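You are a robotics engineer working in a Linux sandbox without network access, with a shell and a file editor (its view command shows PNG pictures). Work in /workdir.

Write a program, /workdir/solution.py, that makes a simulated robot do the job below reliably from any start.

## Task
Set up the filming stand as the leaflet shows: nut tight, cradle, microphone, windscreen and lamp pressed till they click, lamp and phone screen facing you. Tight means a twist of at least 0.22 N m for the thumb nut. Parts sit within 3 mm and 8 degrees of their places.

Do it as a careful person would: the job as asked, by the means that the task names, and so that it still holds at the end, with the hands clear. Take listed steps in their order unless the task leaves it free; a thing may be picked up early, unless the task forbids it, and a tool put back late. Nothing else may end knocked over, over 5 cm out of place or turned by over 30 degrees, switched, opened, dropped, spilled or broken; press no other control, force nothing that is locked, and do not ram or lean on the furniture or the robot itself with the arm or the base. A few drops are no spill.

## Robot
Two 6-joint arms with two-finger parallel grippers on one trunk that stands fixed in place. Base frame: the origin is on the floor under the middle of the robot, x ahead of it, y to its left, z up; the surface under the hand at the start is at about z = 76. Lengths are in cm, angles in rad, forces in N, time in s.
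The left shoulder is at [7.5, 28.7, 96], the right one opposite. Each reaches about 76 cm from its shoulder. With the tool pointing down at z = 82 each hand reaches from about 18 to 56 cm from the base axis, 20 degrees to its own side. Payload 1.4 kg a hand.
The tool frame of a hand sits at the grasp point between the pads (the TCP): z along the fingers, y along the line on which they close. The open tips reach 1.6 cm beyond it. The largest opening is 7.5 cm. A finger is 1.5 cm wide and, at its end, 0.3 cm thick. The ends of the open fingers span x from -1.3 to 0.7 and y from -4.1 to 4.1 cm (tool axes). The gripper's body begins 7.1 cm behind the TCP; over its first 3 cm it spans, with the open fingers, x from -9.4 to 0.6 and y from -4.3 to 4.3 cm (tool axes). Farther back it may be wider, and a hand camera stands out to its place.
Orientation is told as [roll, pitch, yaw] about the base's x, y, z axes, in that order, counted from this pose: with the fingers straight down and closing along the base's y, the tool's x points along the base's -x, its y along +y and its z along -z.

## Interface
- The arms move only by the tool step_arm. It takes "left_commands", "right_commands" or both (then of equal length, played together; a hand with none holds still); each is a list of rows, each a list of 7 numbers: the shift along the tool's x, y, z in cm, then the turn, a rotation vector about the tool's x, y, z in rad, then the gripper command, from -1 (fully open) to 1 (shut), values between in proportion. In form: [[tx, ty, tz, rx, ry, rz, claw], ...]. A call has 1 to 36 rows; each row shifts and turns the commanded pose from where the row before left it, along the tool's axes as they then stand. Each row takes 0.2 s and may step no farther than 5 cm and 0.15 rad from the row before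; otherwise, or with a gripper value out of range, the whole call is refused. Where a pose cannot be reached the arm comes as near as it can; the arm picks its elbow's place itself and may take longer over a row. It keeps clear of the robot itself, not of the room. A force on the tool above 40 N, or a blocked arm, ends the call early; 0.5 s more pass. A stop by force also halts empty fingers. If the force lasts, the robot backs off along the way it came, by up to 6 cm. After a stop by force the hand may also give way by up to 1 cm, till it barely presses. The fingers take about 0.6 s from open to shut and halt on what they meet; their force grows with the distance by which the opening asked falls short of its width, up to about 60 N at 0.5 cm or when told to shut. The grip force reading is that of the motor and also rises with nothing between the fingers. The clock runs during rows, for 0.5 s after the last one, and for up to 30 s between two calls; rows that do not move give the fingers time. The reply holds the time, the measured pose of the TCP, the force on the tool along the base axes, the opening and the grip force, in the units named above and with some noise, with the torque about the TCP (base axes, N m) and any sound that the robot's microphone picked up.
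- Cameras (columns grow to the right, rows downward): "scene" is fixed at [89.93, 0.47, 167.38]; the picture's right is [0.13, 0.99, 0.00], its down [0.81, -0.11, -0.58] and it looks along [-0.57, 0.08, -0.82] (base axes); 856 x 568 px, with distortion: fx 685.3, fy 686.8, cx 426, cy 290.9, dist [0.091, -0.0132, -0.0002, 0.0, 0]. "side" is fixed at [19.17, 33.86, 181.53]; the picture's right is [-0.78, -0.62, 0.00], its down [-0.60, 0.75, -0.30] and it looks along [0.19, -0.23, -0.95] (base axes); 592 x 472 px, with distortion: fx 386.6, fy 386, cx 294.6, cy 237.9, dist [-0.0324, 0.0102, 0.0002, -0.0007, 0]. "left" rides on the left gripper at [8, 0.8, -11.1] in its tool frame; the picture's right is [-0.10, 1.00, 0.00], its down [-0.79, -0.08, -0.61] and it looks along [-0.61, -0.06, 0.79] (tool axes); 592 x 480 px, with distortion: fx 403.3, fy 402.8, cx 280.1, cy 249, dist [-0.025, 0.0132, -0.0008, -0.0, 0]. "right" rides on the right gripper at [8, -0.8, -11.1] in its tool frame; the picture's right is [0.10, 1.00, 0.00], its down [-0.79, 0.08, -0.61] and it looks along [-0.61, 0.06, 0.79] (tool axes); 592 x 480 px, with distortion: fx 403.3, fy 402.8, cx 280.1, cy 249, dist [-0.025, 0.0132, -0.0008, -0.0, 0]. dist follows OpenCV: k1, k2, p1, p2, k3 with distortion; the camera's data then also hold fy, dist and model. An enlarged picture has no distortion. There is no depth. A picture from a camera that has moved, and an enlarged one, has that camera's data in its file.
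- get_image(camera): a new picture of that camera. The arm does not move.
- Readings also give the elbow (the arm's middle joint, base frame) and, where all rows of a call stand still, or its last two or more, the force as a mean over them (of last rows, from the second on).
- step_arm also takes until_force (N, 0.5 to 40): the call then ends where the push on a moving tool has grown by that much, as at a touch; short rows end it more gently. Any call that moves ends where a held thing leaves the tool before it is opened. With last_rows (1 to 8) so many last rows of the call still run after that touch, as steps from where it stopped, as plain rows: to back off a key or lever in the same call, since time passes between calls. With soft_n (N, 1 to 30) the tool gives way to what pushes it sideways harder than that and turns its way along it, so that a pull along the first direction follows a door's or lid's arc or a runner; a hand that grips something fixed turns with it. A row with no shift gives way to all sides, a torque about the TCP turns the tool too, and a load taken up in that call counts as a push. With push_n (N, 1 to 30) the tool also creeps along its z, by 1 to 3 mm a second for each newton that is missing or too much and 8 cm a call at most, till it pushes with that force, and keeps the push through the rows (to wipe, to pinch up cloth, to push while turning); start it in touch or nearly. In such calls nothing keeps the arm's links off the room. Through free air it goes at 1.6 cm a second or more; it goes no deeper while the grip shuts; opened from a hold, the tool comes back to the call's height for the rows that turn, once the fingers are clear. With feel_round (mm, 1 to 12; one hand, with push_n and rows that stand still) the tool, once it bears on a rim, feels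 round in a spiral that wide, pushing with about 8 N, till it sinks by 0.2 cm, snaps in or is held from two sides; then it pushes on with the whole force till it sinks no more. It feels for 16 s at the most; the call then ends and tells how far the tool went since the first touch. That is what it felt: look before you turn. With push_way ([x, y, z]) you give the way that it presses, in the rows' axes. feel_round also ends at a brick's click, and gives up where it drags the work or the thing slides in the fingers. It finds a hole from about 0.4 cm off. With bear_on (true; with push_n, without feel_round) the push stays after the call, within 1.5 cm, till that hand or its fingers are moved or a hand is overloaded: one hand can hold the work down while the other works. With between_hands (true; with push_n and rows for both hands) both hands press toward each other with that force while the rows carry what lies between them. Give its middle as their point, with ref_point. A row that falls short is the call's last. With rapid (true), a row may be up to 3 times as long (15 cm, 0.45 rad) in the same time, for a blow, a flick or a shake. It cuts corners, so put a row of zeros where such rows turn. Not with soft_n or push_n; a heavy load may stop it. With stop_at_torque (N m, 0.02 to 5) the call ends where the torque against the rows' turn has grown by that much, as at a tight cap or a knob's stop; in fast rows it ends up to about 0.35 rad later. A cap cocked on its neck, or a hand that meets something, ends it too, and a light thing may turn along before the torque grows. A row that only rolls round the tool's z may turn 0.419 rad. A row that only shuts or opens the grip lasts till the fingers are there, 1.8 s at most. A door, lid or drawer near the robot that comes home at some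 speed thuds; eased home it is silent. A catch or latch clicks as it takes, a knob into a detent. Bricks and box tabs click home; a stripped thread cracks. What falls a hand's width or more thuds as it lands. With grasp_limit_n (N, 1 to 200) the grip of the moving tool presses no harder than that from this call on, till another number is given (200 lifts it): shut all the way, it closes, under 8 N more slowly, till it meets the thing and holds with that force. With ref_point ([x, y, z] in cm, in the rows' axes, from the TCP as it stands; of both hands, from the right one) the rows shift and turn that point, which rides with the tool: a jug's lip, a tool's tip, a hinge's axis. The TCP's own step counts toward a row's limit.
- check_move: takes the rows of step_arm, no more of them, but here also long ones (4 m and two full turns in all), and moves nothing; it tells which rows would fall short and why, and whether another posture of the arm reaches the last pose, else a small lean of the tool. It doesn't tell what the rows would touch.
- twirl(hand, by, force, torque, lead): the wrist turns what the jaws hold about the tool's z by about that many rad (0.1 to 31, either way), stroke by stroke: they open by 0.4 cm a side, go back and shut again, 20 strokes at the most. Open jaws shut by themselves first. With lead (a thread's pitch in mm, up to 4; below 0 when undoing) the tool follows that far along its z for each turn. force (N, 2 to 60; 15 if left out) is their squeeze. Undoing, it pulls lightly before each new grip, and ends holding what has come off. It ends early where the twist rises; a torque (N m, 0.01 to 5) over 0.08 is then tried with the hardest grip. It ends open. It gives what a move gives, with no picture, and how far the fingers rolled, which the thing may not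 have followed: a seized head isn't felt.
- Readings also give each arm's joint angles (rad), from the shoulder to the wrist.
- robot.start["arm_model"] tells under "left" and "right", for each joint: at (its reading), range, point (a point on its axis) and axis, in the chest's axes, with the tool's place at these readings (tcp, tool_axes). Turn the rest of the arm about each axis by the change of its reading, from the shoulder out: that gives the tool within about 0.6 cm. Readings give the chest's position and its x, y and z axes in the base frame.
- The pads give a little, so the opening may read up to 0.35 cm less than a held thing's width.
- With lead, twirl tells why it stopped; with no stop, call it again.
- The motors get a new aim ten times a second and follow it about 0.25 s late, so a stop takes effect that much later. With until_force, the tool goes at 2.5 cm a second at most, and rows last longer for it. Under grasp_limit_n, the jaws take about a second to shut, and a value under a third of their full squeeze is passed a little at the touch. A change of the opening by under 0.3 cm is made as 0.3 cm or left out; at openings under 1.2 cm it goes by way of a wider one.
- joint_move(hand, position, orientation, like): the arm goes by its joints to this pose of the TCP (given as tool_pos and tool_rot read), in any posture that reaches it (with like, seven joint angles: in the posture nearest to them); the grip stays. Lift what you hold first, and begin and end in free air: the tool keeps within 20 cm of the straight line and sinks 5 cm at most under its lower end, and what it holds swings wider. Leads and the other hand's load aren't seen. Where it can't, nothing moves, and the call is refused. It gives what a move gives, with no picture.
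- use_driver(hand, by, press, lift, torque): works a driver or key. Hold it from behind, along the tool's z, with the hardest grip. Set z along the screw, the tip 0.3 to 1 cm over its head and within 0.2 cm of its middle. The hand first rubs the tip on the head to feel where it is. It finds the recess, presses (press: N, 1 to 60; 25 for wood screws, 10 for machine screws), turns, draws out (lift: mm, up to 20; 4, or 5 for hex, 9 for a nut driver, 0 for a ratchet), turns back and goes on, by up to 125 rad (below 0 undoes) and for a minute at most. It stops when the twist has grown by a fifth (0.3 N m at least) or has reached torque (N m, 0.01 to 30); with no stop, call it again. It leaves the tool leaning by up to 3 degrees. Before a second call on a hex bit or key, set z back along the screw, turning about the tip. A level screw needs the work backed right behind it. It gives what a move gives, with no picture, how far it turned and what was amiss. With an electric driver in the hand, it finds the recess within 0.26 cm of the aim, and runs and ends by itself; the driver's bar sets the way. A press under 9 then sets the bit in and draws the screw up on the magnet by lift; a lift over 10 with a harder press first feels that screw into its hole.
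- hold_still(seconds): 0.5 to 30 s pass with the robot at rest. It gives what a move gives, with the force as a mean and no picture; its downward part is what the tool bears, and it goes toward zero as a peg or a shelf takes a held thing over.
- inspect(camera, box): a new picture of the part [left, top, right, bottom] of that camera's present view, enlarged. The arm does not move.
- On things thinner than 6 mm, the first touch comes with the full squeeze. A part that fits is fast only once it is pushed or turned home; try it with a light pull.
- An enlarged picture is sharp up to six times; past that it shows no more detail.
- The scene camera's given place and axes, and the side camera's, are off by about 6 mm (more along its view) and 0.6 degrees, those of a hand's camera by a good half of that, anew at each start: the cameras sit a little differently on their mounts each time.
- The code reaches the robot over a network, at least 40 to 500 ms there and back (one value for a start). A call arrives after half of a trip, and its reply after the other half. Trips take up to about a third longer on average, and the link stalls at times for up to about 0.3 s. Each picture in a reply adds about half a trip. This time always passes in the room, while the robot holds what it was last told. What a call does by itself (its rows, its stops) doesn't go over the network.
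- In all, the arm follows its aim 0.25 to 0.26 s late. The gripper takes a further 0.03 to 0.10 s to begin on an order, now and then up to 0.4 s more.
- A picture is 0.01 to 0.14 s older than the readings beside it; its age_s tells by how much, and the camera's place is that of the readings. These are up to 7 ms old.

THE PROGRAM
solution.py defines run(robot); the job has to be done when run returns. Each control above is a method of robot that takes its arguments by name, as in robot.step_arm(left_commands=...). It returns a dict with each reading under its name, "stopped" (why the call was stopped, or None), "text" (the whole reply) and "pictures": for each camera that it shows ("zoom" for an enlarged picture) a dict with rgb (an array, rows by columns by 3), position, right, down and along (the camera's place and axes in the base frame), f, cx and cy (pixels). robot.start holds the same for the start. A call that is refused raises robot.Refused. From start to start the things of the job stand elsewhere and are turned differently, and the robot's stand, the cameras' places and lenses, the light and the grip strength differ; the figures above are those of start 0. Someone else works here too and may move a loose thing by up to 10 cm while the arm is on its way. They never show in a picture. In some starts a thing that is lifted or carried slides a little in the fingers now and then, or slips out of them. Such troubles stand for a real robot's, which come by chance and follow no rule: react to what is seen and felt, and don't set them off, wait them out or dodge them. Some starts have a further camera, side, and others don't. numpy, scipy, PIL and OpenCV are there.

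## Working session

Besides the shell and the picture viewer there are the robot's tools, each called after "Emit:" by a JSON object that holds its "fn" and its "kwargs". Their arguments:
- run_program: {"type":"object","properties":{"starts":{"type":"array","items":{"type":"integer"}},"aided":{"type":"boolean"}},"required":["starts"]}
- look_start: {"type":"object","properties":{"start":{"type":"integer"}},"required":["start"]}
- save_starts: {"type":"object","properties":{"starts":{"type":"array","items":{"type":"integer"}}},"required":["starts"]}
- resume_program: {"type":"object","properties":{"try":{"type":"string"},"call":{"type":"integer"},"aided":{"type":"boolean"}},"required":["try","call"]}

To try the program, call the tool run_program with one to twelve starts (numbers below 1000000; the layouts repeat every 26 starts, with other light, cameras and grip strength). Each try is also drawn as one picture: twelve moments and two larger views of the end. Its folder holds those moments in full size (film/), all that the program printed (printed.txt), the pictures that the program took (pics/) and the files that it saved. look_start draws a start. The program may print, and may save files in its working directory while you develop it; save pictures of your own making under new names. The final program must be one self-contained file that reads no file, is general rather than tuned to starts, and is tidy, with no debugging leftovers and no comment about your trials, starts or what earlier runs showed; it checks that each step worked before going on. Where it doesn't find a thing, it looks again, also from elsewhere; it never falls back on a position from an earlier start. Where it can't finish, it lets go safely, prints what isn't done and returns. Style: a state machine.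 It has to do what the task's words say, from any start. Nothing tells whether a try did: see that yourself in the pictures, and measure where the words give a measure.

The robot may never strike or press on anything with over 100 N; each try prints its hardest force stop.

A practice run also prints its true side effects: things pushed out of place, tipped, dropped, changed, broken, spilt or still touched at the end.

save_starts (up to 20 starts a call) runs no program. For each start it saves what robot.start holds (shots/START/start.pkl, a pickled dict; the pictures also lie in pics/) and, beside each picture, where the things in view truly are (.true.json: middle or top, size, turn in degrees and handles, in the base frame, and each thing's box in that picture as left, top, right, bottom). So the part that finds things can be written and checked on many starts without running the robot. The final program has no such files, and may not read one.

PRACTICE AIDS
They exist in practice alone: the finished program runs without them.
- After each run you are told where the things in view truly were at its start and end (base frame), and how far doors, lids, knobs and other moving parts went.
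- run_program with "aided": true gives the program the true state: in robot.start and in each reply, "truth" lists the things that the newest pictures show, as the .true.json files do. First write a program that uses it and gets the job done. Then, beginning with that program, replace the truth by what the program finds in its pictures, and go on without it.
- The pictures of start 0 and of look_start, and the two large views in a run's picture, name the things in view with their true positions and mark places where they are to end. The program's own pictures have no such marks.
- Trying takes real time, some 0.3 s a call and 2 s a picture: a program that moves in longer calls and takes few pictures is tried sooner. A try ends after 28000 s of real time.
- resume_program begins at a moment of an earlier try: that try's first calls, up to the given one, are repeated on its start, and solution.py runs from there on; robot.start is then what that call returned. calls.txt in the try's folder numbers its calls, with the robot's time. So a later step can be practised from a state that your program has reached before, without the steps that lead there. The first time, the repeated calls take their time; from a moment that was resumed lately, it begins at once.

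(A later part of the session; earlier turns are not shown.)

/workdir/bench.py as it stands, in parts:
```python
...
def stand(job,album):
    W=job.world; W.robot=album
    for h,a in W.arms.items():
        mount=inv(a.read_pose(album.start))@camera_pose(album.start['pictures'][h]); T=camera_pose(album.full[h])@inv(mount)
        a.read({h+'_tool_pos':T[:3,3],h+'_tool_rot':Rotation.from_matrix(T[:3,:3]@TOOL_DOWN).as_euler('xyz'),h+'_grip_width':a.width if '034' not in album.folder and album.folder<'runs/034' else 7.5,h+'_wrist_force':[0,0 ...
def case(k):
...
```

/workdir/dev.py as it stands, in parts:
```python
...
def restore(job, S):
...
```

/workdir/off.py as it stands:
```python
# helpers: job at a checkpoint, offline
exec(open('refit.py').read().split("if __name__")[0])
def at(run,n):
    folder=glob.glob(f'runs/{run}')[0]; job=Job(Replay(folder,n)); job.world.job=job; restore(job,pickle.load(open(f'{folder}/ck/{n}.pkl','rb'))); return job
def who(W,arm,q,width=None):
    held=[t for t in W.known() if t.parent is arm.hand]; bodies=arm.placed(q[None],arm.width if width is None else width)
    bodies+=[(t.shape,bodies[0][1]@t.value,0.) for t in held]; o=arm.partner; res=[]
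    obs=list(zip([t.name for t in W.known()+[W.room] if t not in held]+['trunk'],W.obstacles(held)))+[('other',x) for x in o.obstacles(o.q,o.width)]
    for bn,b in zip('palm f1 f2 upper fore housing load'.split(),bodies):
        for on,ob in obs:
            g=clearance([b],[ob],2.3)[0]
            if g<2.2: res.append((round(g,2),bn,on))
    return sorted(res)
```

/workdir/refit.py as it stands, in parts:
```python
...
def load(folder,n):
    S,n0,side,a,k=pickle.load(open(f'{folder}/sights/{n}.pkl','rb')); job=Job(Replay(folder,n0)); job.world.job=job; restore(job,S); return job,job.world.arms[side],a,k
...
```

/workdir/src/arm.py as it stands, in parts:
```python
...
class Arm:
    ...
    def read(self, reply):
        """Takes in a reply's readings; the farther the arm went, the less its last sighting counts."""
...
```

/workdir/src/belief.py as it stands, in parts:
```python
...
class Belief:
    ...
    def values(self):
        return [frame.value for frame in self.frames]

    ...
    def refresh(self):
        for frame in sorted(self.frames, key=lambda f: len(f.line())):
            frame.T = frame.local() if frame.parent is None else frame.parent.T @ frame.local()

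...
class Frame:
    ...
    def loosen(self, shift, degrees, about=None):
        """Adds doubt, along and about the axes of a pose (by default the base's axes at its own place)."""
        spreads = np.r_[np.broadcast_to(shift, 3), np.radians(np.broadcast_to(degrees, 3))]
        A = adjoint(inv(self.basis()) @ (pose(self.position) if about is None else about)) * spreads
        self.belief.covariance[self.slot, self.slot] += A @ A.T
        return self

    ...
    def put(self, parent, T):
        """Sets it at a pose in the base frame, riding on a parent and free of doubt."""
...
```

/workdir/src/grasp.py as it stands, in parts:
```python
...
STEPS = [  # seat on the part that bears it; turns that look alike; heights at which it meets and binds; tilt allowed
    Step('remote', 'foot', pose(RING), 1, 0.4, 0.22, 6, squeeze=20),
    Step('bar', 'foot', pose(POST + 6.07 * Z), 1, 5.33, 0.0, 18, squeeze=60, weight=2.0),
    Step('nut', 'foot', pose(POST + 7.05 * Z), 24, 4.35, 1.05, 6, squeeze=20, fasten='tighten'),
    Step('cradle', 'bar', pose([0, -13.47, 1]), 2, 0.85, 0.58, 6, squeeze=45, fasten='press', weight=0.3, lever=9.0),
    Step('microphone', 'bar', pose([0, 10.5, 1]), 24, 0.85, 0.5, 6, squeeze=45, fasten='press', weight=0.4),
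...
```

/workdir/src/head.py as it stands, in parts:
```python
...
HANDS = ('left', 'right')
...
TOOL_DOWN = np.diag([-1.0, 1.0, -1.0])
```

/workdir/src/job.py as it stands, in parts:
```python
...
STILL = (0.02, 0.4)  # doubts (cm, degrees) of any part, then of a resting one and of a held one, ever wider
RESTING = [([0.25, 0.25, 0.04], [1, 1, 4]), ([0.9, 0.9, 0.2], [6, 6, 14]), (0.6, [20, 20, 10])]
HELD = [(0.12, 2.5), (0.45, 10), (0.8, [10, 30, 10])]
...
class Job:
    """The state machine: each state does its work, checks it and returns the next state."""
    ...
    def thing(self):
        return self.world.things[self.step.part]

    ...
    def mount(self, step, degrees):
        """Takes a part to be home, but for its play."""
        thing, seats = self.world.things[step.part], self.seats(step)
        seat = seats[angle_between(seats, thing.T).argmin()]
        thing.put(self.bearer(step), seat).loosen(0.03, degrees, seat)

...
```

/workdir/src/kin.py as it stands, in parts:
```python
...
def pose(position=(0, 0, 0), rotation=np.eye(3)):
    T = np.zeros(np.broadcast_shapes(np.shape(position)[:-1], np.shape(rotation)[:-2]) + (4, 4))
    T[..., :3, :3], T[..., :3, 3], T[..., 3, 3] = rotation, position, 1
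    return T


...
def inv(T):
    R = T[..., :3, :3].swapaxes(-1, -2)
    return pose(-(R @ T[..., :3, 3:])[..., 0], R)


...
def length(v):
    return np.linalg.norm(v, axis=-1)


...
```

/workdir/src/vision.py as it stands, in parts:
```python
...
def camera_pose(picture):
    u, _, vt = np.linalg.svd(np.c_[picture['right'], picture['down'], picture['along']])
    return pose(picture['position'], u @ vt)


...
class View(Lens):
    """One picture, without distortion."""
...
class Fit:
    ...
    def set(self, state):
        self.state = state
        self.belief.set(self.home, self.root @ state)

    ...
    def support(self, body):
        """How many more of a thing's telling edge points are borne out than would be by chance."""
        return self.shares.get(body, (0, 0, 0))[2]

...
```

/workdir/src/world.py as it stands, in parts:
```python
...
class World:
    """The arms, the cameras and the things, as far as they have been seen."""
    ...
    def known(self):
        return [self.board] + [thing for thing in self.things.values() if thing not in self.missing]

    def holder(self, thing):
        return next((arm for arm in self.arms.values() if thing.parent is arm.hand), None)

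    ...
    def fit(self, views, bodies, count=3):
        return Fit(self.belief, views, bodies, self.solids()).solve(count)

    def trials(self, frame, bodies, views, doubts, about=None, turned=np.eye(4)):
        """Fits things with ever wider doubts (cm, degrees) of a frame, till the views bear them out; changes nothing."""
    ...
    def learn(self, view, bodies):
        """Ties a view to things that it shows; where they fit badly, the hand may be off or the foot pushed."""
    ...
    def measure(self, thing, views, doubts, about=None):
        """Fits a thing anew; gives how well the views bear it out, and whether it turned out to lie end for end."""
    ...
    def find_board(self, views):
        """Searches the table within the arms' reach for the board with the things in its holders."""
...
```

View /workdir/v/m.png

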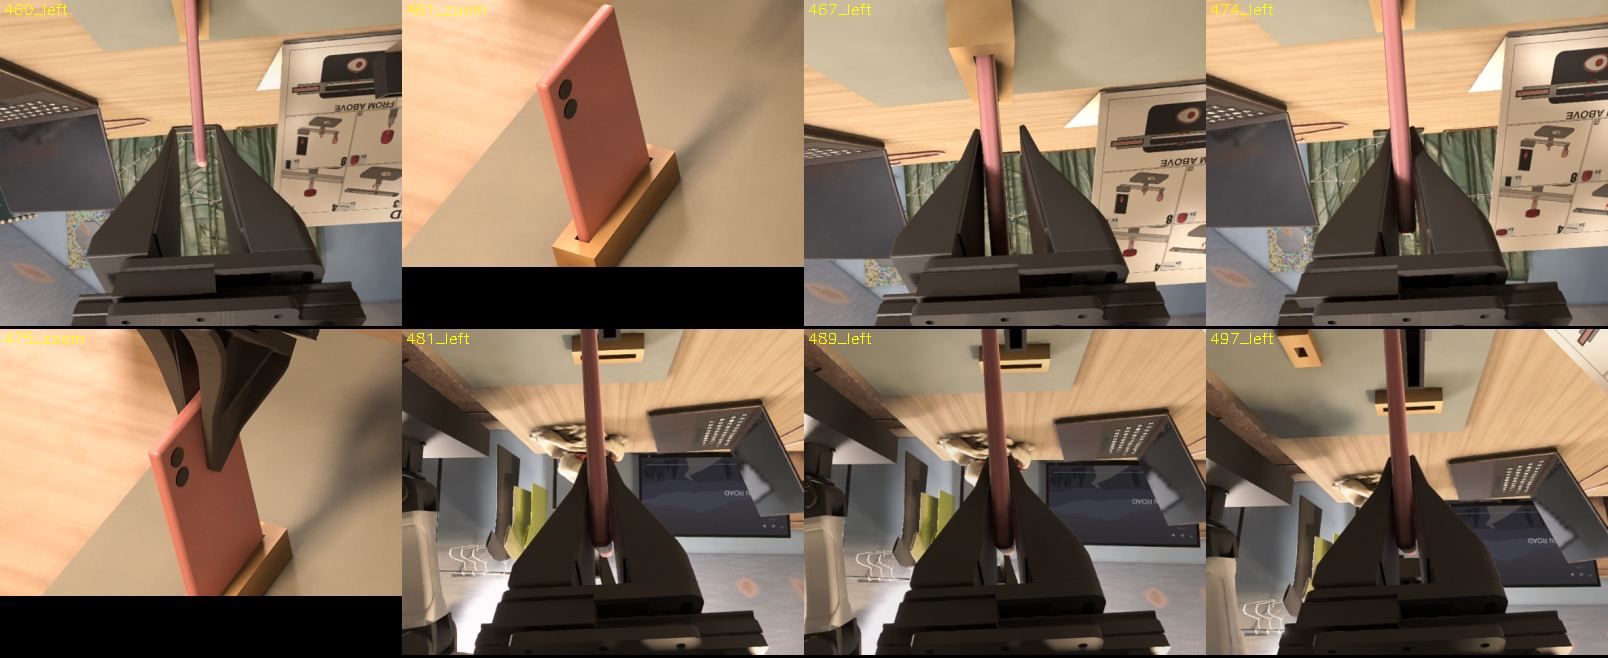

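```bash
cd /workdir && sed -n 1,80p src/world.py; sed -n 104,113p src/world.py; sed -n 140,147p src/world.py; grep -n "class Fit" -A95 src/vision.py; grep -n "class View" -A28 src/vision.py; cat refit.py | head -30; cat runs/067_start207/pics/475_zoom.json; echo; cat runs/067_start207/pics/474_left.json
```

```text
# ---------------------------------------------------------------- the scene

TABLE, BOARD = 76.0, 0.9  # height of the top, and thickness of the board on it
SHAPES = dict(foot=foot_shape, remote=remote_shape, bar=bar_shape, nut=nut_shape, cradle=cradle_shape,
              microphone=microphone_shape, windscreen=windscreen_shape, phone=phone_shape, lamp=lamp_shape)
HOLDERS = dict(foot=pose([5, 0, 0]), bar=pose([-12, 1, 1]), phone=pose([7.5, -32, 0]) @ turn(Z, 90), lamp=pose([7, 30, 1.2]))
ROUND = ('nut', 'microphone', 'windscreen')
TWINS = dict(  # turns after which a part looks much the same
    cradle=[half_turn(X, 1.58 * Z)], microphone=[half_turn(X, 2.01 * Z)], phone=[half_turn(X, 7.35 * Z)],
    remote=[half_turn(axis, 0.585 * Z) for axis in (Y, Z)], bar=half_turn(np.eye(3), [0, -2, 0.5]))
SWINGS = [*turn(Y, [-35, 35, -70, 70]), *turn(X, [-25, 25])]  # how a part may have turned in the fingers
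Trial = namedtuple('Trial', 'merit fit values covariance')


def headings(thing, rest):
    """The turns about the vertical that tell a lying part's poses apart."""
    return turn(Z, np.arange(0, 360, 360 if thing.name in ROUND and rest[2, 2] > 0.9 else 15))


def over_ground(points):
    """The heights of points in the board's frame over the board or, beside it, over the table."""
    return points[..., 2] + BOARD * (np.abs(points[..., :2]) > [16.5, 42.5]).any(-1)


def room_shape():
    """The table and the leaflet, in the board's frame."""
    leaflet = np.array([at_height(rectangle(depth, 42.6) + [x, 0], z) for x, depth, z in ((30, 19.5, -0.9), (33, 1.0, 28))])
    return Shape(4.0).solid(box((-20, 60), (-100, 100), (-5, -BOARD))).solid(leaflet)


class World:
    """The arms, the cameras and the things, as far as they have been seen."""

    def __init__(self, robot):
        self.robot, self.belief, self.sounds, self.rng = robot, Belief(), Counter(), np.random.default_rng(0)
        self.arms = {side: Arm(robot, self.belief, self.sounds, side) for side in HANDS}
        self.arms['right'].partner, self.arms['left'].partner = self.arms.values()
        self.lenses = {side: arm.lens for side, arm in self.arms.items()}
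        self.fixed = [name for name in ('scene', 'side') if name in robot.start['pictures']]
        for name in self.fixed:
            picture = robot.start['pictures'][name]
            camera = Frame(self.belief, name, None, camera_pose(picture))
            self.lenses[name] = Lens(picture, camera.loosen([0.6, 0.6, 1.2], 0.6, camera.T))
        self.board = Frame(self.belief, 'board', None, pose([45, 5, TABLE + BOARD]), board_shape())
        self.room = Frame(self.belief, 'room', self.board, shape=room_shape())
        self.things = {name: Frame(self.belief, name, self.board, HOLDERS.get(name, pose()), make())
                       for name, make in SHAPES.items()}
        self.trunk, self.missing = (trunk_shape(), pose(), 0.0), {self.things[name] for name in RESTS}
        self.first_views, self.distrusted = {}, {thing: [] for thing in self.things.values()}
        self.votes = dict.fromkeys(self.things.values(), math.inf)  # by how much each part's pose is ahead of its twin

    def known(self):
        return [self.board] + [thing for thing in self.things.values() if thing not in self.missing]

    def holder(self, thing):
        return next((arm for arm in self.arms.values() if thing.parent is arm.hand), None)

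    def obstacles(self, without=()):
        return [(thing.shape, thing.T, 0.0) for thing in self.known() + [self.room] if thing not in without] + [self.trunk]

    def solids(self):
        return self.known() + [self.room] + [body for arm in self.arms.values() for body in arm.bodies]

    def take(self, name, point=None, radius=0.0):
        """A new view, enlarged round a point if one is given."""
        lens = self.lenses[name]
        if point is not None:
            middle, depth = lens.project(point)
            half = lens.size * max(1 / 12, radius * lens.f / max(depth, 1) / lens.size[1])
            if half[1] < 0.42 * lens.size[1]:
                middle = np.clip(middle, half, lens.size - half)
                reply = self.robot.inspect(camera=name, box=[int(v) for v in np.r_[middle - half, middle + half]])
                return View(reply['pictures']['zoom'], lens.camera)
        return View(self.robot.get_image(camera=name)['pictures'][name], lens.camera)

    def fit(self, views, bodies, count=3):
        return Fit(self.belief, views, bodies, self.solids()).solve(count)

    def learn(self, view, bodies):
        """Ties a view to things that it shows; where they fit badly, the hand may be off or the foot pushed."""
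        arm, foot = self.arms.get(view.camera.name), self.things['foot']
        doubts = [(0, 0), (0.3, 1.0)] if arm and bodies is not arm.fingers else [(0, 0)]
        best = self.trials(arm.hand if arm else view.camera, bodies, [view], doubts)
        if best.merit < 0.6 and best.fit.share(foot) < 0.45 and best.fit.shares.get(foot, (0, 0))[1] > 25:
            pushed = self.trials(foot, bodies, [view], [([0.8, 0.8, 0], [0, 0, 5])])
            best = pushed if pushed.merit > max(best.merit + 0.08, 0.45) else best
        return self.adopt(best)

        return max(view.shows(apply(thing.T, thing.shape.cloud), others).mean() for view in views)

    def reshape(self, thing):
        """The foam gives in a grip, and springs back."""
        if thing.name == 'windscreen':
            holder = self.holder(thing)
            thing.shape = windscreen_shape(thing.value[1, :3] * (np.clip(0.96 - holder.width / 3.4, 0, 0.5) if holder else 0))

154:class Fit:
155-    """Changes the belief, within its doubts, till the things' edges lie on those in the views."""
156-
157-    def __init__(self, belief, views, bodies, others=()):
158-        self.belief, self.home, self.others = belief, belief.values(), others
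159-        self.pairs = [(v, b) for v in views for b in bodies if len(Outline(v, b, others, 9.0, -15)) > 2]
160-        doubts, ways = np.linalg.eigh(belief.covariance)
161-        root = ways * np.sqrt(np.maximum(doubts, 0))
162-        twists = [(b.jacobian() - v.camera.jacobian()) @ root for v, b in self.pairs]
163-        _, sizes, ways = np.linalg.svd(np.vstack([np.zeros((1, len(root))), *twists]), full_matrices=False)
164-        ways = ways[:max(1, (sizes > 1e-6).sum())].T
165-        self.root, self.twists = root @ ways, {pair: t @ ways for pair, t in zip(self.pairs, twists)}
166-        self.state = np.zeros(ways.shape[1])
167-        self.quality, self.shares, self.evidence = 0.0, {}, {}
168-
169-    def set(self, state):
170-        self.state = state
171-        self.belief.set(self.home, self.root @ state)
172-
173-    def outlines(self, spacing, border=4):
174-        made = (Outline(view, body, self.others, spacing, border) for view, body in self.pairs)
175-        return [o.place() for o in made if len(o) > 1]
176-
177-    def guesses(self, count):
178-        """Likely states from a random search that narrows step by step."""
179-        rng, parts, outlines = np.random.default_rng(0), [], self.outlines(7.0, -15)
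180-        for o in outlines:
181-            pick = np.flatnonzero(rng.random(len(o)) < max(320 / sum(map(len, outlines)), 25 / len(o)))
182-            direction = np.round(np.arctan2(o.normal[:, 1], o.normal[:, 0]) * 8 / math.pi).astype(int)
183-            group = o.kind * 16 + direction % np.where(o.kind, 16, 8)
184-            parts.append((o.view, o.uv[pick], o.motion[pick] @ self.twists[o.view, o.body], group[pick], o.weight[pick]))
185-        if not parts:
186-            return []
187-        rows = np.vstack([part[2].reshape(-1, len(self.state)) for part in parts])
188-        spread, ways = np.linalg.eigh(rows.T @ rows / len(rows))
189-        spread = np.sqrt(np.maximum(spread, 1e-9))
190-        if spread.max() < 1.5:
191-            return []
192-        spread, ways = spread[spread > 0.8], ways[:, spread > 0.8]
193-        states = np.vstack([0 * spread, 1.2 * rng.standard_normal((2500, len(spread)))])
194-        for slack in [s for s in SLACKS if s < max(0.7 * spread.max(), 5)]:
195-            scores = np.zeros(len(states))
196-            for view, uv, jacobian, groups, weight in parts:
197-                moved = (uv[..., None] + jacobian @ ways @ states.T + 0.5) / (slack // 2)
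198-                for g in np.unique(groups):
199-                    image, k = view.response(g // 16, g % 16)[slack], groups == g
200-                    u, v = moved[k, 0].astype(int), moved[k, 1].astype(int)
201-                    inside = (u >= 0) & (v >= 0) & (u < image.shape[1]) & (v < image.shape[0])
202-                    scores += weight[k] @ np.where(inside, image[v * inside, u * inside], 50) / 255
203-            scores = scores / sum(part[4].sum() for part in parts) - 0.006 * (states ** 2).sum(1)
204-            order = np.argsort(-scores)[:400]
205-            pixels, free, kept = states[order] * spread, np.ones(len(order), bool), []
206-            while free.any() and len(kept) < 24:
207-                kept.append(np.argmax(free))
208-                free &= length(pixels - pixels[kept[-1]]) > max(0.5 * slack, 2.5)
209-            best = states[order[kept]]
210-            jitter = rng.standard_normal((60, *best.shape)) * np.minimum(0.4 * slack / spread, 0.6)
211-            states = np.vstack([best, *(best + jitter * rng.uniform(0.3, 1.2, (60, 1, 1)))])
212-        return list(best[:count] @ ways.T)
213-
214-    def refine(self, tolerances, spacing):
215-        """Robust least squares from the present state; gives the share of the edges that is borne out."""
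216-        self.quality, self.shares = 0.0, {}
217-        for tolerance in tolerances:
218-            outlines = [o.candidates(int(2 * tolerance + 2)) for o in self.outlines(spacing)]
219-            for _ in range(3):
220-                information, pull, self.evidence = np.eye(len(self.state)), -self.state, {}
221-                for o in outlines:
222-                    (gaps, trust), twists = o.misfit(tolerance), self.twists[o.view, o.body]
223-                    rows = np.einsum('ni,nij->nj', o.normal, o.motion)
224-                    weighted = rows.T * trust * o.weight * spacing / 7 / (EDGE_NOISE * tolerance) ** 2
225-                    self.evidence[o] = weighted @ rows
226-                    information, pull = information + twists.T @ self.evidence[o] @ twists, pull + twists.T @ weighted @ gaps
227-                self.set(self.state + np.linalg.solve(information, pull))
228-                outlines = [o.place() for o in outlines]
229-        for o in outlines:
230-            trust = o.misfit(1.8)[1]
231-            self.shares[o.body] = self.shares.get(o.body, 0) + np.array([trust, np.ones(len(o)), (trust - 0.3) * o.telling]) @ o.weight
232-        got, of, _ = sum(self.shares.values(), np.zeros(3))
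233-        self.quality = got / (of + 4)
234-        return self.quality
235-
236-    def solve(self, count=3):
237-        """Searches, refines the best guesses and keeps the one that the views bear out best."""
238-        results = []
239-        for guess in [self.state, *self.guesses(count)]:
240-            self.set(guess)
241-            results.append((self.refine((3.5, 2.0, 1.3), 12.0) - 0.003 * self.state @ self.state, self.state))
242-        self.set(max(results, key=lambda r: r[0])[1])
243-        self.refine((1.6, 1.0), 6.0)
244-        return self
245-
246-    def share(self, body):
247-        got, of, _ = self.shares.get(body, (0, 0, 0))
248-        return got / (of + 4)
249-
45:class View(Lens):
46-    """One picture, without distortion."""
47-
48-    def __init__(self, picture, camera):
49-        super().__init__(picture, camera)
50-        rgb = np.asarray(picture['rgb'], np.uint8)
51-        if 'dist' in picture:
52-            lens = lambda fy: np.array([[self.f, 0, self.centre[0]], [0, fy, self.centre[1]], [0, 0, 1]])
53-            maps = cv2.initUndistortRectifyMap(lens(picture.get('fy', self.f)), np.array(picture['dist'], float), None,
54-                                               lens(self.f), tuple(map(int, self.size)), cv2.CV_32FC1)
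55-            rgb = cv2.remap(rgb, *maps, cv2.INTER_CUBIC, borderMode=cv2.BORDER_REPLICATE)
56-        self.rgb = cv2.GaussianBlur(rgb.astype(np.float32), (0, 0), 0.7)
57-        self.maps = {}
58-
59-    def colours(self, uv):
60-        flat = np.asarray(uv, np.float32).reshape(-1, uv.shape[-2], 2)
61-        return cv2.remap(self.rgb, flat, None, cv2.INTER_LINEAR, borderMode=cv2.BORDER_REPLICATE).reshape(*uv.shape[:-1], 3)
62-
63-    @functools.cached_property
64-    def slopes(self):
65-        """The gradients of brightness and of redness, each with how much it counts."""
66-        log, slopes = np.log(cv2.GaussianBlur(self.rgb, (0, 0), 0.7) + 14), []
67-        for channel, faint in ((log.mean(2), 0.035), ((log[..., 0] - log[..., 1]) * 1.5, 0.05)):
68-            size, angle = cv2.cartToPolar(*(cv2.Sobel(channel, cv2.CV_32F, *d) / 8 for d in ((1, 0), (0, 1))))
69-            slopes.append((np.uint8(angle * 40.7), np.uint8(255 * size ** 2 / (size ** 2 + faint ** 2))))
70-        return slopes
71-
72-    def response(self, kind, direction):
73-        """For each slack, how well the pixels show an edge of this kind (0 any, 1 brighter, 2 redder) and direction."""
# refit.py run n... : replays Job.sight offline; overlays to v/ov
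exec(open('tools.py').read())
_d=open('dev.py').read(); exec(_d[:_d.index('_sight = Job.sight')].replace("def overlay(","def overlay2(").replace("overlay(v, W","overlay2(v, W").replace("'ov'","'v/ov'").replace("f'ov/","f'v/ov/"))
out=print
class Replay:
    def __init__(s,folder,n): s.folder,s.n,s.start,s.Refused=folder,n,pickle.load(open(f'{folder}/start.pkl','rb')),Exception
    def pic(s):
        s.n+=1; p=pickle.load(open(f'{s.folder}/raw/{s.n}.pkl','rb')); p['rgb']=cv2.imdecode(p['rgb'],1); return p
    def inspect(s,camera,box): return dict(pictures=dict(zoom=s.pic()))
    def get_image(s,camera): return dict(pictures={camera:s.pic()})
def load(folder,n):
    S,n0,side,a,k=pickle.load(open(f'{folder}/sights/{n}.pkl','rb')); job=Job(Replay(folder,n0)); job.world.job=job; restore(job,S); return job,job.world.arms[side],a,k
if __name__=='__main__':
    folder=glob.glob(f'runs/{sys.argv[1]}*')[0]
    for n in sys.argv[2:]:
        job,arm,a,k=load(folder,n); job.move=Move(Hold(arm,Grasp(pose(),0,0)),None,0,None)
        try: job.sight(arm,*a,**k)
        except Setback: pass
{"position": [115.43, 45.07, 174.27], "right": [-0.3421, 0.9396, 0.0], "down": [0.6536, 0.238, -0.7185], "along": [-0.6751, -0.2458, -0.6955], "f": 4617.4, "cx": 1701.7, "cy": 247.4, "age_s": 0.033}
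{"position": [30.45, -14.88, 89.59], "right": [0.0952, 0.9849, 0.1444], "down": [0.0574, -0.1503, 0.987], "along": [0.9938, -0.0856, -0.0709], "f": 403.3, "cx": 280.1, "cy": 249.0, "fy": 402.8, "dist": [-0.025, 0.0132, -0.0008, -0.0, 0], "model": "radial", "age_s": 0.028}
```

Emit:
{"fn": "save_starts", "kwargs": {"starts": [207]}}

```text
shots/207: start.pkl, pics/000_scene.true.json, pics/000_right.true.json, pics/000_left.true.json, pics/000_side.true.json
```

```bash
cd /workdir && sed -n 249,263p src/vision.py; cat > t51.py <<'EOF'
exec(open('off.py').read())
import json, time
P='runs/067_start207/pics'
class R:
    start=pickle.load(open('shots/207/start.pkl','rb')); Refused=Exception; n=0
def pic(name):
    p=json.load(open(f'{P}/{name}.json')); p['rgb']=cv2.imread(f'{P}/{name}.png')[:,:,::-1].copy(); return p
job=Job(R); W=job.world; W.job=job; job.todo=job.todo[6:]
pictures=R.start['pictures']; print(W.fixed)
views=[View(pictures[n],W.lenses[n].camera) for n in W.fixed+list(HANDS)]
CFG['overlays']=False
W.find_board(views)
for a,v in zip(W.arms.values(),views[-2:]): W.learn(v,a.fingers)
mounts={s:inv(a.aim)@camera_pose(pictures[s]) for s,a in W.arms.items()}
for s in STEPS[:6]:
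    W.missing.discard(W.things[s.part]); job.mount(s,[0.5,0.5,1.5])
CFG['overlays']=True
def place(name,width):
    s=name.split('_')[1]; a=W.arms[s]; T=camera_pose(pic(name))@inv(mounts[s])
    a.read({s+'_tool_pos':T[:3,3],s+'_tool_rot':Rotation.from_matrix(T[:3,:3]@TOOL_DOWN).as_euler('xyz'),s+'_grip_width':width,s+'_wrist_force':[0]*3,s+'_ft_torque':[0]*3})
phone=W.things['phone']; L=W.arms['left']
def look(names):
    vs=[]
    for n in names:
        p=pic(n); cam=min(W.lenses,key=lambda c:length(W.lenses[c].camera.position-p['position'])); v=View(p,W.lenses[cam].camera); vs.append(v)
        if cam=='left': W.learn(v,L.fingers)
        W.learn(v,[t for t in W.known() if t is not phone]); R.n=int(n[:3])
    return vs
def sight(names,doubts,width):
    place(names[0],width); vs=look(names); h=W.holder(phone)
    if h and 'probe' in sys.argv:
        for dz in (0,-1.5,-3,-4.5,1.5,3):
            t=W.trials(phone,[phone],vs,doubts if not dz else doubts[-1:],L.hand.T,pose(dz*Z)); home=W.belief.values(); v0=phone.value; W.belief.set(t.values)
            print(f'     dz {dz} q {t.fit.quality:.2f} merit {t.merit:.2f} support {t.fit.support(phone):.0f} {rel(v0,phone.value)}'); W.belief.set(home)
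    t0=time.time(); W.measure(phone,vs,doubts,h.hand.T if h else None); print(f'   {time.time()-t0:.1f}s')
place('480_right',7.5)
sight(['460_left','461_zoom'],RESTING[:1],2.2); sight(['464_left'],[STILL,RESTING[0]],2.2); sight(['467_left'],[STILL,RESTING[0]],2.2)
phone.put(L.hand,phone.T).loosen(*HELD[0],L.hand.T); job.last_held=phone.value
sight(['474_left','475_zoom'],HELD,0.7)
look(['480_right'])
sight(['481_left','482_zoom','483_zoom'],HELD,0.7)
sight(['489_left','490_zoom','491_zoom'],HELD,0.7)
place('496_right',7.5); look(['496_right'])
sight(['497_left','498_zoom','499_zoom'],HELD,0.7)
sight(['503_left','504_zoom','505_zoom'],[STILL,*HELD],0.7)
EOF
time python3 t51.py probe 2>&1 | cut -c1-220
```

```text
    def support(self, body):
        """How many more of a thing's telling edge points are borne out than would be by chance."""
        return self.shares.get(body, (0, 0, 0))[2]

    def keep(self):
        """Lessens the belief's doubts by what the views told; no view of a thing is trusted beyond its model."""
        information = np.eye(len(self.state))
        for o, evidence in self.evidence.items():
            flaws, twists = adjoint(pose(apply(o.body.T, o.points.mean(0)))) * MODEL_FLAWS, self.twists[o.view, o.body]
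            information += twists.T @ np.linalg.solve(np.eye(6) + evidence @ flaws @ flaws.T, evidence) @ twists
        self.belief.covariance -= self.root @ (np.eye(len(self.state)) - np.linalg.inv(information)) @ self.root.T

    def drop(self):
        self.belief.set(self.home)
['scene', 'side']
  461 see phone 0.71 vinf [left:0.46 scene:0.59]
   0.2s
  464 see phone 0.77 vinf [left:0.49]
   0.1s
  467 see phone 0.67 vinf [left:0.51]
   0.1s
     dz 0 q 0.46 merit 0.46 support -11 [ 4.9  6.9 -2.1]mm [ 1.9 -0.7  0.6]
     dz -1.5 q 0.65 merit 0.65 support 10 [  4.6  10.9 -42.7]mm [2.9 0.3 0.8]
     dz -3 q 0.63 merit 0.63 support -0 [  5.4   9.  -33.3]mm [ 1.1 -0.8  0.3]
     dz -4.5 q 0.74 merit 0.74 support 12 [  5.3  10.  -45.4]mm [ 1.8 -0.6  0.5]
     dz 1.5 q 0.28 merit 0.28 support -1 [ 3.1 10.5 -0.3]mm [15.  11.1  1.9]
     dz 3 q 0.22 merit 0.22 support -7 [ 1.8 10.9 21.8]mm [23.8 18.9  2.2]
  475 see phone 0.46 vinf [left:0.40 scene:0.44] inhand [ 4.9  6.9 -2.1]mm [ 1.9 -0.7  0.6]
   0.7s
     dz 0 q 0.64 merit 0.59 support 0 [ -0.5 -20.1   0.6]mm [-15.   -0.2  -0.9]
     dz -1.5 q 0.65 merit 0.65 support 0 [ -0.5 -22.3  -7.1]mm [-15.   -0.2  -0.9]
     dz -3 q 0.77 merit 0.77 support 7 [ -0.4 -30.2 -37.6]mm [-15.   -0.2  -0.9]
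     dz -4.5 q 0.77 merit 0.77 support 7 [ -0.4 -30.3 -37.7]mm [-15.   -0.2  -0.9]
     dz 1.5 q 0.61 merit 0.61 support 0 [ -0.5 -17.2  11.6]mm [-15.1  -0.2  -0.9]
     dz 3 q 0.40 merit 0.40 support 0 [ -1.  -12.1  25.1]mm [-11.1  -1.   -2.1]
  483 see phone 0.64 vinf [left:0.67 right:0.66 scene:0.66] inhand [ -0.5 -20.    0.4]mm [-15.   -0.2  -1. ] toseat [-9.4 -8.3 74.7]mm [-10.4   4.4  -0.6] sd [0.4  0.44 0.43]
   0.5s
     dz 0 q 0.66 merit 0.66 support -2 [-0.3  1.9 -0.7]mm [1.8 0.3 0. ]
     dz -1.5 q 0.64 merit 0.64 support -4 [ -0.5   2.4 -17.1]mm [1.8 0.3 0. ]
     dz -3 q 0.77 merit 0.77 support 12 [ -0.6   3.2 -41. ]mm [ 1.8  0.3 -0. ]
     dz -4.5 q 0.78 merit 0.78 support 12 [ -0.6   3.2 -41.1]mm [ 1.8  0.3 -0.1]
     dz 1.5 q 0.64 merit 0.64 support 0 [-0.3  1.7  8.3]mm [1.8 0.3 0. ]
     dz 3 q 0.62 merit 0.62 support 0 [-0.2  1.4 16.3]mm [1.8 0.3 0. ]
  491 see phone 0.66 vinf [left:0.66 scene:0.38 right:0.71] inhand [-0.4  1.7 -0.9]mm [1.8 0.3 0.1] toseat [-11.2  -1.5  70. ]mm [-7.1  5.2 -1.7] sd [0.46 0.51 0.98]
   0.3s
     dz 0 q 0.55 merit 0.55 support 0 [-0.2  0.5 -0.5]mm [ 0.   0.  -0.5]
     dz -1.5 q 0.64 merit 0.64 support -1 [ -0.1   0.7 -27.8]mm [ 0.  -0.1 -0.6]
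     dz -3 q 0.64 merit 0.64 support -1 [ -0.1   0.7 -27.8]mm [ 0.  -0.1 -0.6]
     dz -4.5 q 0.63 merit 0.63 support 8 [ -0.1   0.4 -40.3]mm [ 0.1 -0.  -0.4]
     dz 1.5 q 0.54 merit 0.54 support 0 [-0.3  0.5 14.7]mm [-0.2  0.2 -0.5]
     dz 3 q 0.55 merit 0.55 support 0 [-0.4  0.4 24.8]mm [-0.3  0.3 -0.5]
  499 see phone 0.55 vinf [left:0.71 right:0.56 scene:0.34] inhand [-0.3  0.6 -0.2]mm [ 0.   0.  -0.5] toseat [-8.  7. 52.]mm [ 1.9  3.2 -0.9] sd [0.32 0.4  0.61]
   0.9s
     dz 0 q 0.68 merit 0.58 support 0 [  0.1  -0.3 -10. ]mm [ 0.1 -0.   0.1]
     dz -1.5 q 0.65 merit 0.65 support 0 [  0.   -0.3 -17.7]mm [-0.   0.   0.1]
     dz -3 q 0.68 merit 0.68 support 7 [  0.2  -0.6 -39.3]mm [-0.1  0.   0.4]
     dz -4.5 q 0.68 merit 0.68 support 8 [  0.2  -0.6 -39.5]mm [-0.1  0.   0.3]
     dz 1.5 q 0.56 merit 0.56 support 0 [-0.2 -0.3 13.7]mm [-0.3  0.3  0. ]
     dz 3 q 0.55 merit 0.55 support 0 [-0.2 -0.2 29.3]mm [-0.5  0.4  0. ]
  505 see phone 0.68 vinf [left:0.67 right:0.58 scene:0.36] inhand [ 0.1 -0.2 -9.8]mm [ 0.  -0.   0.2] toseat [-8.1  0.9 24.5]mm [0.3 2.5 0.9] sd [0.26 0.36 0.41]
   0.7s
real	0m20.190s
user	0m20.158s
sys	0m0.184s
```

```bash
cd /workdir && cat > t52.py <<'EOF'
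exec(open('off.py').read())
import re
CFG['overlays']=False; out=lambda *a: None
meas=World.measure; rows=[]
def probe(W,thing,views,doubts,about=None):
    if W.holder(thing) and len(views)>1:
        home=W.belief.values(); v0=thing.value; s=''
        for inject in (0,1.5,3.0):
            W.belief.set(home); thing.value=v0@pose(inject*Z); W.belief.refresh(); h2=W.belief.values(); res=[]
            for dz in (0,-2,-4,2,4):
                t=W.trials(thing,[thing],views,doubts[-1:] if dz else doubts,about,pose(dz*Z)); W.belief.set(t.values)
                res.append((t.fit.quality+0.01*t.fit.support(thing),(inv(v0)@thing.value)[2,3])); W.belief.set(h2)
            b=max(res[1:]); s+=f' | {res[0][0]:.2f}@{res[0][1]:+.1f} {b[0]-res[0][0]:+.2f}@{b[1]:+.1f}'
        W.belief.set(home); print(tag,''.join(v.camera.name[:2] for v in views).ljust(6),s,flush=True)
    raise Setback
World.measure=probe
for folder in sorted(sum((glob.glob(f'runs/{p}*') for p in sys.argv[1:]),[])):
    run=os.path.basename(folder)
    if not os.path.exists(f'{folder}/log.txt') or not os.path.exists(f'{folder}/raw'): continue
    job=None
    for l in open(f'{folder}/log.txt').read().split('\n'):
        m=re.match(r'== (\d+) (\S+) (\w+)',l)
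        if m: st=m[3]; n0=int(m[1])
        m=re.match(r'  (\d+) see phone.*inhand',l)
        if m and os.path.exists(f'{folder}/sights/{m[1]}.pkl'):
            if job is None: job=at(run,n0)
            S,n,side,a,k=pickle.load(open(f'{folder}/sights/{m[1]}.pkl','rb')); tag=f'{run[9:]} {m[1]} {st[:4]} w{S["arms"][side]["width"]:.0f}'
            restore(job,S); W=job.world; W.robot.n=n
            try: Job.sight(job,W.arms[side],*a,**k)
            except Setback: pass
EOF
(python3 t52.py 062 > v/a.txt 2>&1 &  python3 t52.py 065 > v/b.txt 2>&1; wait); cat v/a.txt v/b.txt
```

```text
175 557 pick w1 risc    | 0.61@+0.1 -0.02@+1.1 | 0.55@+1.5 +0.06@+0.0 | 0.59@+2.7 -0.01@+0.9
175 563 hand w7 lesc    | 0.77@+0.1 +0.00@+0.3 | 0.65@+1.6 +0.12@+0.2 | 0.62@+3.0 +0.15@+0.2
175 581 reco w1 riscle  | 0.80@+0.1 -0.03@+0.1 | 0.65@+1.6 +0.15@+0.1 | 0.62@+2.9 +0.19@+0.1
175 587 hand w7 lesc    | 0.68@+0.1 +0.05@-0.8 | 0.63@+1.5 +0.10@-0.7 | 0.61@+2.9 +0.12@-0.7
175 606 hand w7 leri    | 0.57@+0.2 +0.02@+0.0 | 0.58@+0.1 +0.00@+0.3 | 0.36@+3.0 +0.23@+0.3
175 614 seat w7 lescri  | 0.75@-0.0 -0.02@-0.1 | 0.75@-0.1 -0.10@-0.3 | 0.39@+2.9 +0.26@-0.3
175 619 seat w7 lescsi  | 0.71@+0.0 -0.02@+0.2 | 0.72@+0.0 -0.03@-0.3 | 0.45@+3.0 +0.29@+0.0
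176 566 pick w7 risi    | 0.78@-0.1 +0.01@-0.1 | 0.62@+1.5 +0.17@-0.1 | 0.77@-0.1 +0.01@-0.1
176 573 seat w7 riscle  | 0.78@+0.1 -0.00@+0.1 | 0.77@+0.1 +0.00@+0.1 | 0.77@+0.1 +0.00@+0.1
176 577 seat w7 riscle  | 0.71@-0.0 +0.08@+0.4 | 0.68@+0.1 +0.11@-0.7 | 0.71@-0.0 +0.04@-1.1
177 545 pick w1 risc    | 0.60@-1.5 +0.03@-1.9 | 0.50@+0.4 +0.14@-1.9 | 0.35@+2.9 +0.30@-1.9
177 550 hand w2 leri    | 0.57@-0.1 +0.15@-1.5 | 0.50@+1.4 +0.23@-1.7 | 0.54@+4.0 +0.19@-1.5
177 563 hand w1 leri    | 0.69@-0.2 +0.09@-1.3 | 0.64@+0.7 +0.16@-1.1 | 0.66@+0.3 +0.13@-1.2
177 569 hand w8 rile    | 0.61@+0.1 +0.24@-1.0 | 0.56@+1.6 +0.30@-1.0 | 0.47@+3.2 +0.38@-1.0
177 580 hand w7 rile    | 0.85@-1.0 +0.00@-1.0 | 0.59@+1.7 +0.26@-1.0 | 0.57@+2.9 +0.28@-1.0
177 588 seat w7 rilesc  | 0.83@-0.1 -0.00@-0.1 | 0.76@-0.0 +0.06@-0.1 | 0.50@+3.1 +0.34@-0.1
177 594 seat w7 rilesc  | 0.86@-0.0 -0.01@-0.0 | 0.85@+0.0 -0.01@-0.0 | 0.85@+0.0 -0.00@+0.0
178 467 pick w1 risc    | 0.90@-0.0 +0.04@+0.1 | 0.93@+0.1 -0.04@-0.0 | 0.52@+3.0 +0.42@+0.1
178 473 hand w8 leri    | 0.72@+0.1 +0.02@+0.2 | 0.74@+0.3 -0.01@+0.1 | 0.60@+0.1 +0.13@+0.2
178 488 reco w1 rilesc  | 0.78@+0.1 -0.01@+0.1 | 0.76@+0.1 +0.01@+0.1 | 0.46@+2.9 +0.31@+0.1
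178 494 hand w8 leri    | 0.68@+0.0 +0.00@-0.2 | 0.73@-0.0 -0.01@-0.1 | 0.42@+3.0 +0.30@+0.0
178 509 hand w7 leri    | 0.71@-0.0 -0.10@-0.3 | 0.68@-0.0 +0.03@-0.0 | 0.40@+3.0 +0.31@-0.0
178 517 seat w7 lerisc  | 0.74@-0.0 -0.09@-0.3 | 0.70@-0.1 +0.04@-0.0 | 0.43@+2.9 +0.31@-0.0
178 523 seat w7 lerisc  | 0.57@-0.0 -0.01@-1.9 | 0.55@+0.1 +0.02@-2.7 | 0.38@+3.0 +0.19@-0.6
179 486 pick w1 risc    | 0.86@+0.0 -0.03@-0.8 | 0.68@+1.6 +0.19@+0.0 | 0.60@+3.0 +0.27@+0.0
179 492 hand w8 leri    | 0.72@+0.1 -0.02@+0.2 | 0.71@+0.3 +0.01@+0.1 | 0.48@+3.0 +0.22@+0.1
179 508 hand w7 leri    | 0.69@+0.1 -0.02@+0.1 | 0.69@+0.1 -0.00@+0.1 | 0.61@-0.2 +0.08@+0.1
179 516 seat w7 lescsi  | 0.55@-0.1 +0.03@+0.0 | 0.59@-0.3 +0.07@-0.1 | 0.38@+3.0 +0.28@-0.1
179 522 seat w7 lescsi  | 0.67@-0.0 -0.00@-0.1 | 0.60@+0.1 -0.04@-0.2 | 0.37@+3.0 +0.28@-0.1
180 445 pick w7 risc    | 0.76@-0.1 -0.00@-0.1 | 0.76@-0.0 +0.01@-0.1 | 0.71@+0.1 +0.06@-0.1
180 452 seat w7 riscle  | 0.70@-0.0 -0.05@+0.1 | 0.65@+0.1 +0.01@+0.0 | 0.43@+3.0 +0.23@+0.0
180 457 seat w7 riscle  | 0.61@-0.1 +0.06@-0.1 | 0.66@-0.1 +0.01@-0.5 | 0.46@+3.0 +0.20@-0.0
181 452 pick w1 lesc    | 0.92@-0.1 -0.00@-0.1 | 0.91@-0.1 -0.08@-0.3 | 0.34@+3.0 +0.58@-0.1
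181 459 seat w1 lerisc  | 0.62@-0.3 -0.09@-2.0 | 0.62@-0.3 +0.00@-0.4 | 0.48@+2.9 +0.14@-0.3
181 465 seat w1 lerisc  | 0.65@-0.1 -0.05@-2.2 | 0.64@-0.1 -0.00@-0.5 | 0.44@+3.0 +0.13@-1.0
182 695 pick w7 risi    | 0.69@+0.0 +0.01@-0.1 | 0.63@+1.4 +0.07@-0.1 | 0.58@+2.8 +0.10@+0.1
182 702 seat w7 rilesc  | 0.74@+0.0 -0.00@+0.0 | 0.74@+0.0 +0.00@+0.0 | 0.75@+0.0 -0.00@+0.0
182 707 seat w7 rilesc  | 0.78@+0.0 -0.00@+0.0 | 0.79@-0.3 -0.01@-0.5 | 0.54@+3.0 +0.24@-1.0
183 485 pick w7 risi    | 0.80@-0.2 +0.00@-0.3 | 0.66@+1.3 +0.14@-0.3 | 0.74@+0.1 +0.02@-0.2
183 492 seat w7 riscle  | 0.74@-0.3 +0.00@-0.3 | 0.78@-0.4 -0.03@-0.4 | 0.46@+2.9 +0.29@-0.3
183 498 seat w7 riscle  | 0.69@-0.0 +0.06@-0.2 | 0.76@-0.2 -0.02@-0.5 | 0.69@-0.0 +0.07@-0.2
184 547 pick w7 risi    | 0.81@-0.2 +0.15@-0.1 | 0.95@-0.1 +0.00@-0.1 | 0.52@+3.0 +0.44@-0.1
184 555 seat w7 rilesc  | 0.70@+0.2 +0.03@+0.4 | 0.70@+1.3 +0.04@+0.3 | 0.56@+3.0 +0.22@+0.3
184 561 seat w7 rilesc  | 0.84@+0.0 -0.09@-0.2 | 0.85@+0.1 +0.00@+0.1 | 0.85@+0.1 -0.04@+0.1
195 482 pick w7 risc    | 0.87@+0.1 -0.00@+0.1 | 0.89@-0.1 -0.04@-0.1 | 0.42@+3.0 +0.47@-0.1
195 489 seat w7 riscle  | 0.67@-0.1 +0.03@-0.0 | 0.78@-0.1 -0.05@-0.1 | 0.39@+3.0 +0.34@-0.1
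195 494 seat w7 riscle  | 0.80@-0.0 -0.07@-1.7 | 0.80@-0.0 -0.01@-0.5 | 0.51@+3.0 +0.28@-0.3
196 632 pick w1 risc    | 0.84@+0.0 -0.00@+0.0 | 0.84@+0.0 +0.00@+0.0 | 0.84@+0.0 +0.00@+0.0
196 638 hand w7 leri    | 0.73@-0.0 -0.03@-2.1 | 0.69@+0.2 +0.04@-0.0 | 0.47@+3.0 +0.26@-0.3
196 655 hand w7 leri    | 0.73@-0.0 -0.03@+0.1 | 0.71@-0.2 +0.03@-0.0 | 0.61@-0.2 +0.13@-0.0
196 663 seat w7 lerisc  | 0.70@-0.0 -0.00@-0.0 | 0.72@-0.0 -0.06@-0.3 | 0.44@+2.9 +0.23@-0.2
196 668 seat w7 lerisc  | 0.77@-0.0 -0.06@+0.1 | 0.71@+0.1 +0.01@-0.0 | 0.46@+3.0 +0.26@+0.1
197 551 pick w1 risc    | 0.67@+0.1 -0.08@+3.5 | 0.68@+0.2 -0.03@-0.1 | 0.61@+2.9 +0.06@+0.1
197 557 hand w8 leri    | 0.78@+0.1 -0.02@+0.2 | 0.77@+0.3 +0.01@+0.2 | 0.63@+2.8 +0.15@+0.2
197 573 hand w7 leri    | 0.73@+0.0 +0.01@+0.0 | 0.74@+0.0 -0.00@+0.0 | 0.42@+3.1 +0.32@+0.0
197 581 seat w7 lescri  | 0.73@-0.0 -0.13@-0.3 | 0.55@-0.0 +0.18@-0.0 | 0.64@+0.2 +0.09@-0.0
197 587 seat w7 lescsi  | 0.72@-0.0 -0.02@-0.1 | 0.70@-0.1 -0.01@-0.2 | 0.67@+0.0 +0.02@-0.1
198 626 pick w7 risi    | 0.71@+0.0 +0.12@+0.1 | 0.73@+0.1 +0.00@+0.1 | 0.56@+2.9 +0.18@+0.1
198 633 seat w7 riscle  | 0.76@+0.0 -0.05@+0.1 | 0.73@+0.1 +0.03@+0.0 | 0.40@+3.1 +0.35@+0.0
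198 639 seat w7 riscle  | 0.71@+0.0 -0.15@-1.9 | 0.70@+0.0 -0.04@-0.5 | 0.63@+0.1 +0.07@+0.0
199 595 pick w7 risi    | 0.72@+0.1 +0.10@+0.2 | 0.73@+0.2 -0.00@+0.1 | 0.46@+2.9 +0.27@+0.1
199 602 seat w7 riscle  | 0.78@+0.1 -0.00@+0.1 | 0.78@+0.1 +0.00@+0.1 | 0.39@+2.9 +0.39@+0.1
199 608 seat w7 riscle  | 0.77@+0.0 -0.04@-0.2 | 0.77@+0.1 -0.12@-0.3 | 0.69@-0.0 +0.02@+0.1
200 535 pick w7 risi    | 0.78@-0.1 +0.00@-0.1 | 0.64@+1.5 +0.00@-0.4 | 0.62@+3.0 +0.16@-0.1
200 542 seat w7 rilesc  | 0.75@+0.1 -0.00@+0.1 | 0.74@+0.1 -0.13@-0.3 | 0.49@+3.0 +0.21@+0.2
200 548 seat w7 rilesc  | 0.72@-0.0 +0.05@-0.3 | 0.69@-0.0 +0.08@-0.5 | 0.77@-0.3 -0.00@-0.3
201 577 pick w1 risc    | 0.73@-0.0 +0.00@-0.0 | 0.62@+1.3 +0.09@-0.3 | 0.62@+3.0 +0.11@-0.0
201 583 hand w7 leri    | 0.67@+0.2 -0.04@-1.8 | 0.71@+0.3 -0.00@+0.3 | 0.60@+2.0 +0.16@+0.3
201 597 hand w7 leri    | 0.56@+0.0 -0.01@-0.0 | 0.57@+0.0 -0.01@+0.0 | 0.40@+3.0 +0.19@+0.0
201 605 seat w7 lesisc  | 0.71@-0.0 +0.00@-0.0 | 0.71@-0.0 +0.00@-0.0 | 0.47@+3.0 +0.24@-0.0
201 609 seat w7 lesisc  | 0.71@-0.0 -0.00@-0.0 | 0.63@+0.2 +0.07@-0.0 | 0.47@+3.0 +0.24@-0.0
202 494 pick w7 risi    | 0.76@-0.3 +0.00@-0.3 | 0.62@+1.5 +0.14@-0.3 | 0.75@-0.1 +0.01@-0.3
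202 501 seat w7 rilesi  | 0.73@-0.1 -0.06@+0.0 | 0.69@-0.0 +0.02@-0.0 | 0.57@+3.0 +0.13@-0.0
202 507 seat w7 rilesi  | 0.72@-0.0 +0.01@-0.1 | 0.64@+1.5 +0.14@-0.2 | 0.60@+3.0 +0.18@-0.2
203 533 pick w1 risc    | 0.77@-0.0 +0.00@+0.4 | 0.63@+0.7 +0.13@-0.0 | 0.60@+2.6 +0.17@+0.4
203 538 hand w2 leri    | 0.75@+0.0 -0.01@-0.2 | 0.65@+1.3 +0.11@+0.0 | 0.58@+2.9 +0.18@+0.0
203 549 hand w1 leri    | 0.78@+0.1 +0.03@+1.1 | 0.78@+1.4 -0.00@+0.1 | 0.66@+3.0 +0.16@+0.1
203 555 hand w7 rile    | 0.85@+0.1 +0.00@+0.1 | 0.64@+1.6 +0.21@+0.1 | 0.59@+3.0 +0.27@+0.1
203 574 hand w7 rile    | 0.85@+0.2 -0.06@+0.0 | 0.64@+1.5 +0.21@+0.2 | 0.60@+2.8 +0.22@+0.3
203 582 seat w7 rilesc  | 0.69@-0.5 -0.06@-0.7 | 0.52@+1.6 +0.26@-0.6 | 0.53@+3.0 +0.18@-0.6
203 588 seat w7 rilesc  | 0.71@-0.0 -0.05@-1.6 | 0.75@-0.1 -0.00@-0.1 | 0.50@+3.1 +0.25@-0.1
204 426 pick w1 risc    | 0.66@-0.0 -0.08@+0.5 | 0.62@+1.4 +0.03@-0.0 | 0.61@+1.8 +0.06@-0.3
204 432 hand w8 lesc    | 0.73@+0.1 -0.03@+0.2 | 0.74@+0.2 +0.00@+0.2 | 0.53@+2.9 +0.21@+0.2
204 447 hand w7 leri    | 0.72@+0.0 -0.03@-0.0 | 0.72@+0.0 -0.00@+0.0 | 0.42@+3.0 +0.30@+0.0
204 455 seat w7 lerisc  | 0.74@-0.0 -0.09@-0.3 | 0.72@-0.1 -0.00@-0.0 | 0.56@-0.4 +0.18@-0.1
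204 461 seat w7 lerisc  | 0.81@-0.1 -0.06@-0.0 | 0.75@+0.0 +0.00@-0.0 | 0.60@-0.0 +0.14@-0.6
```

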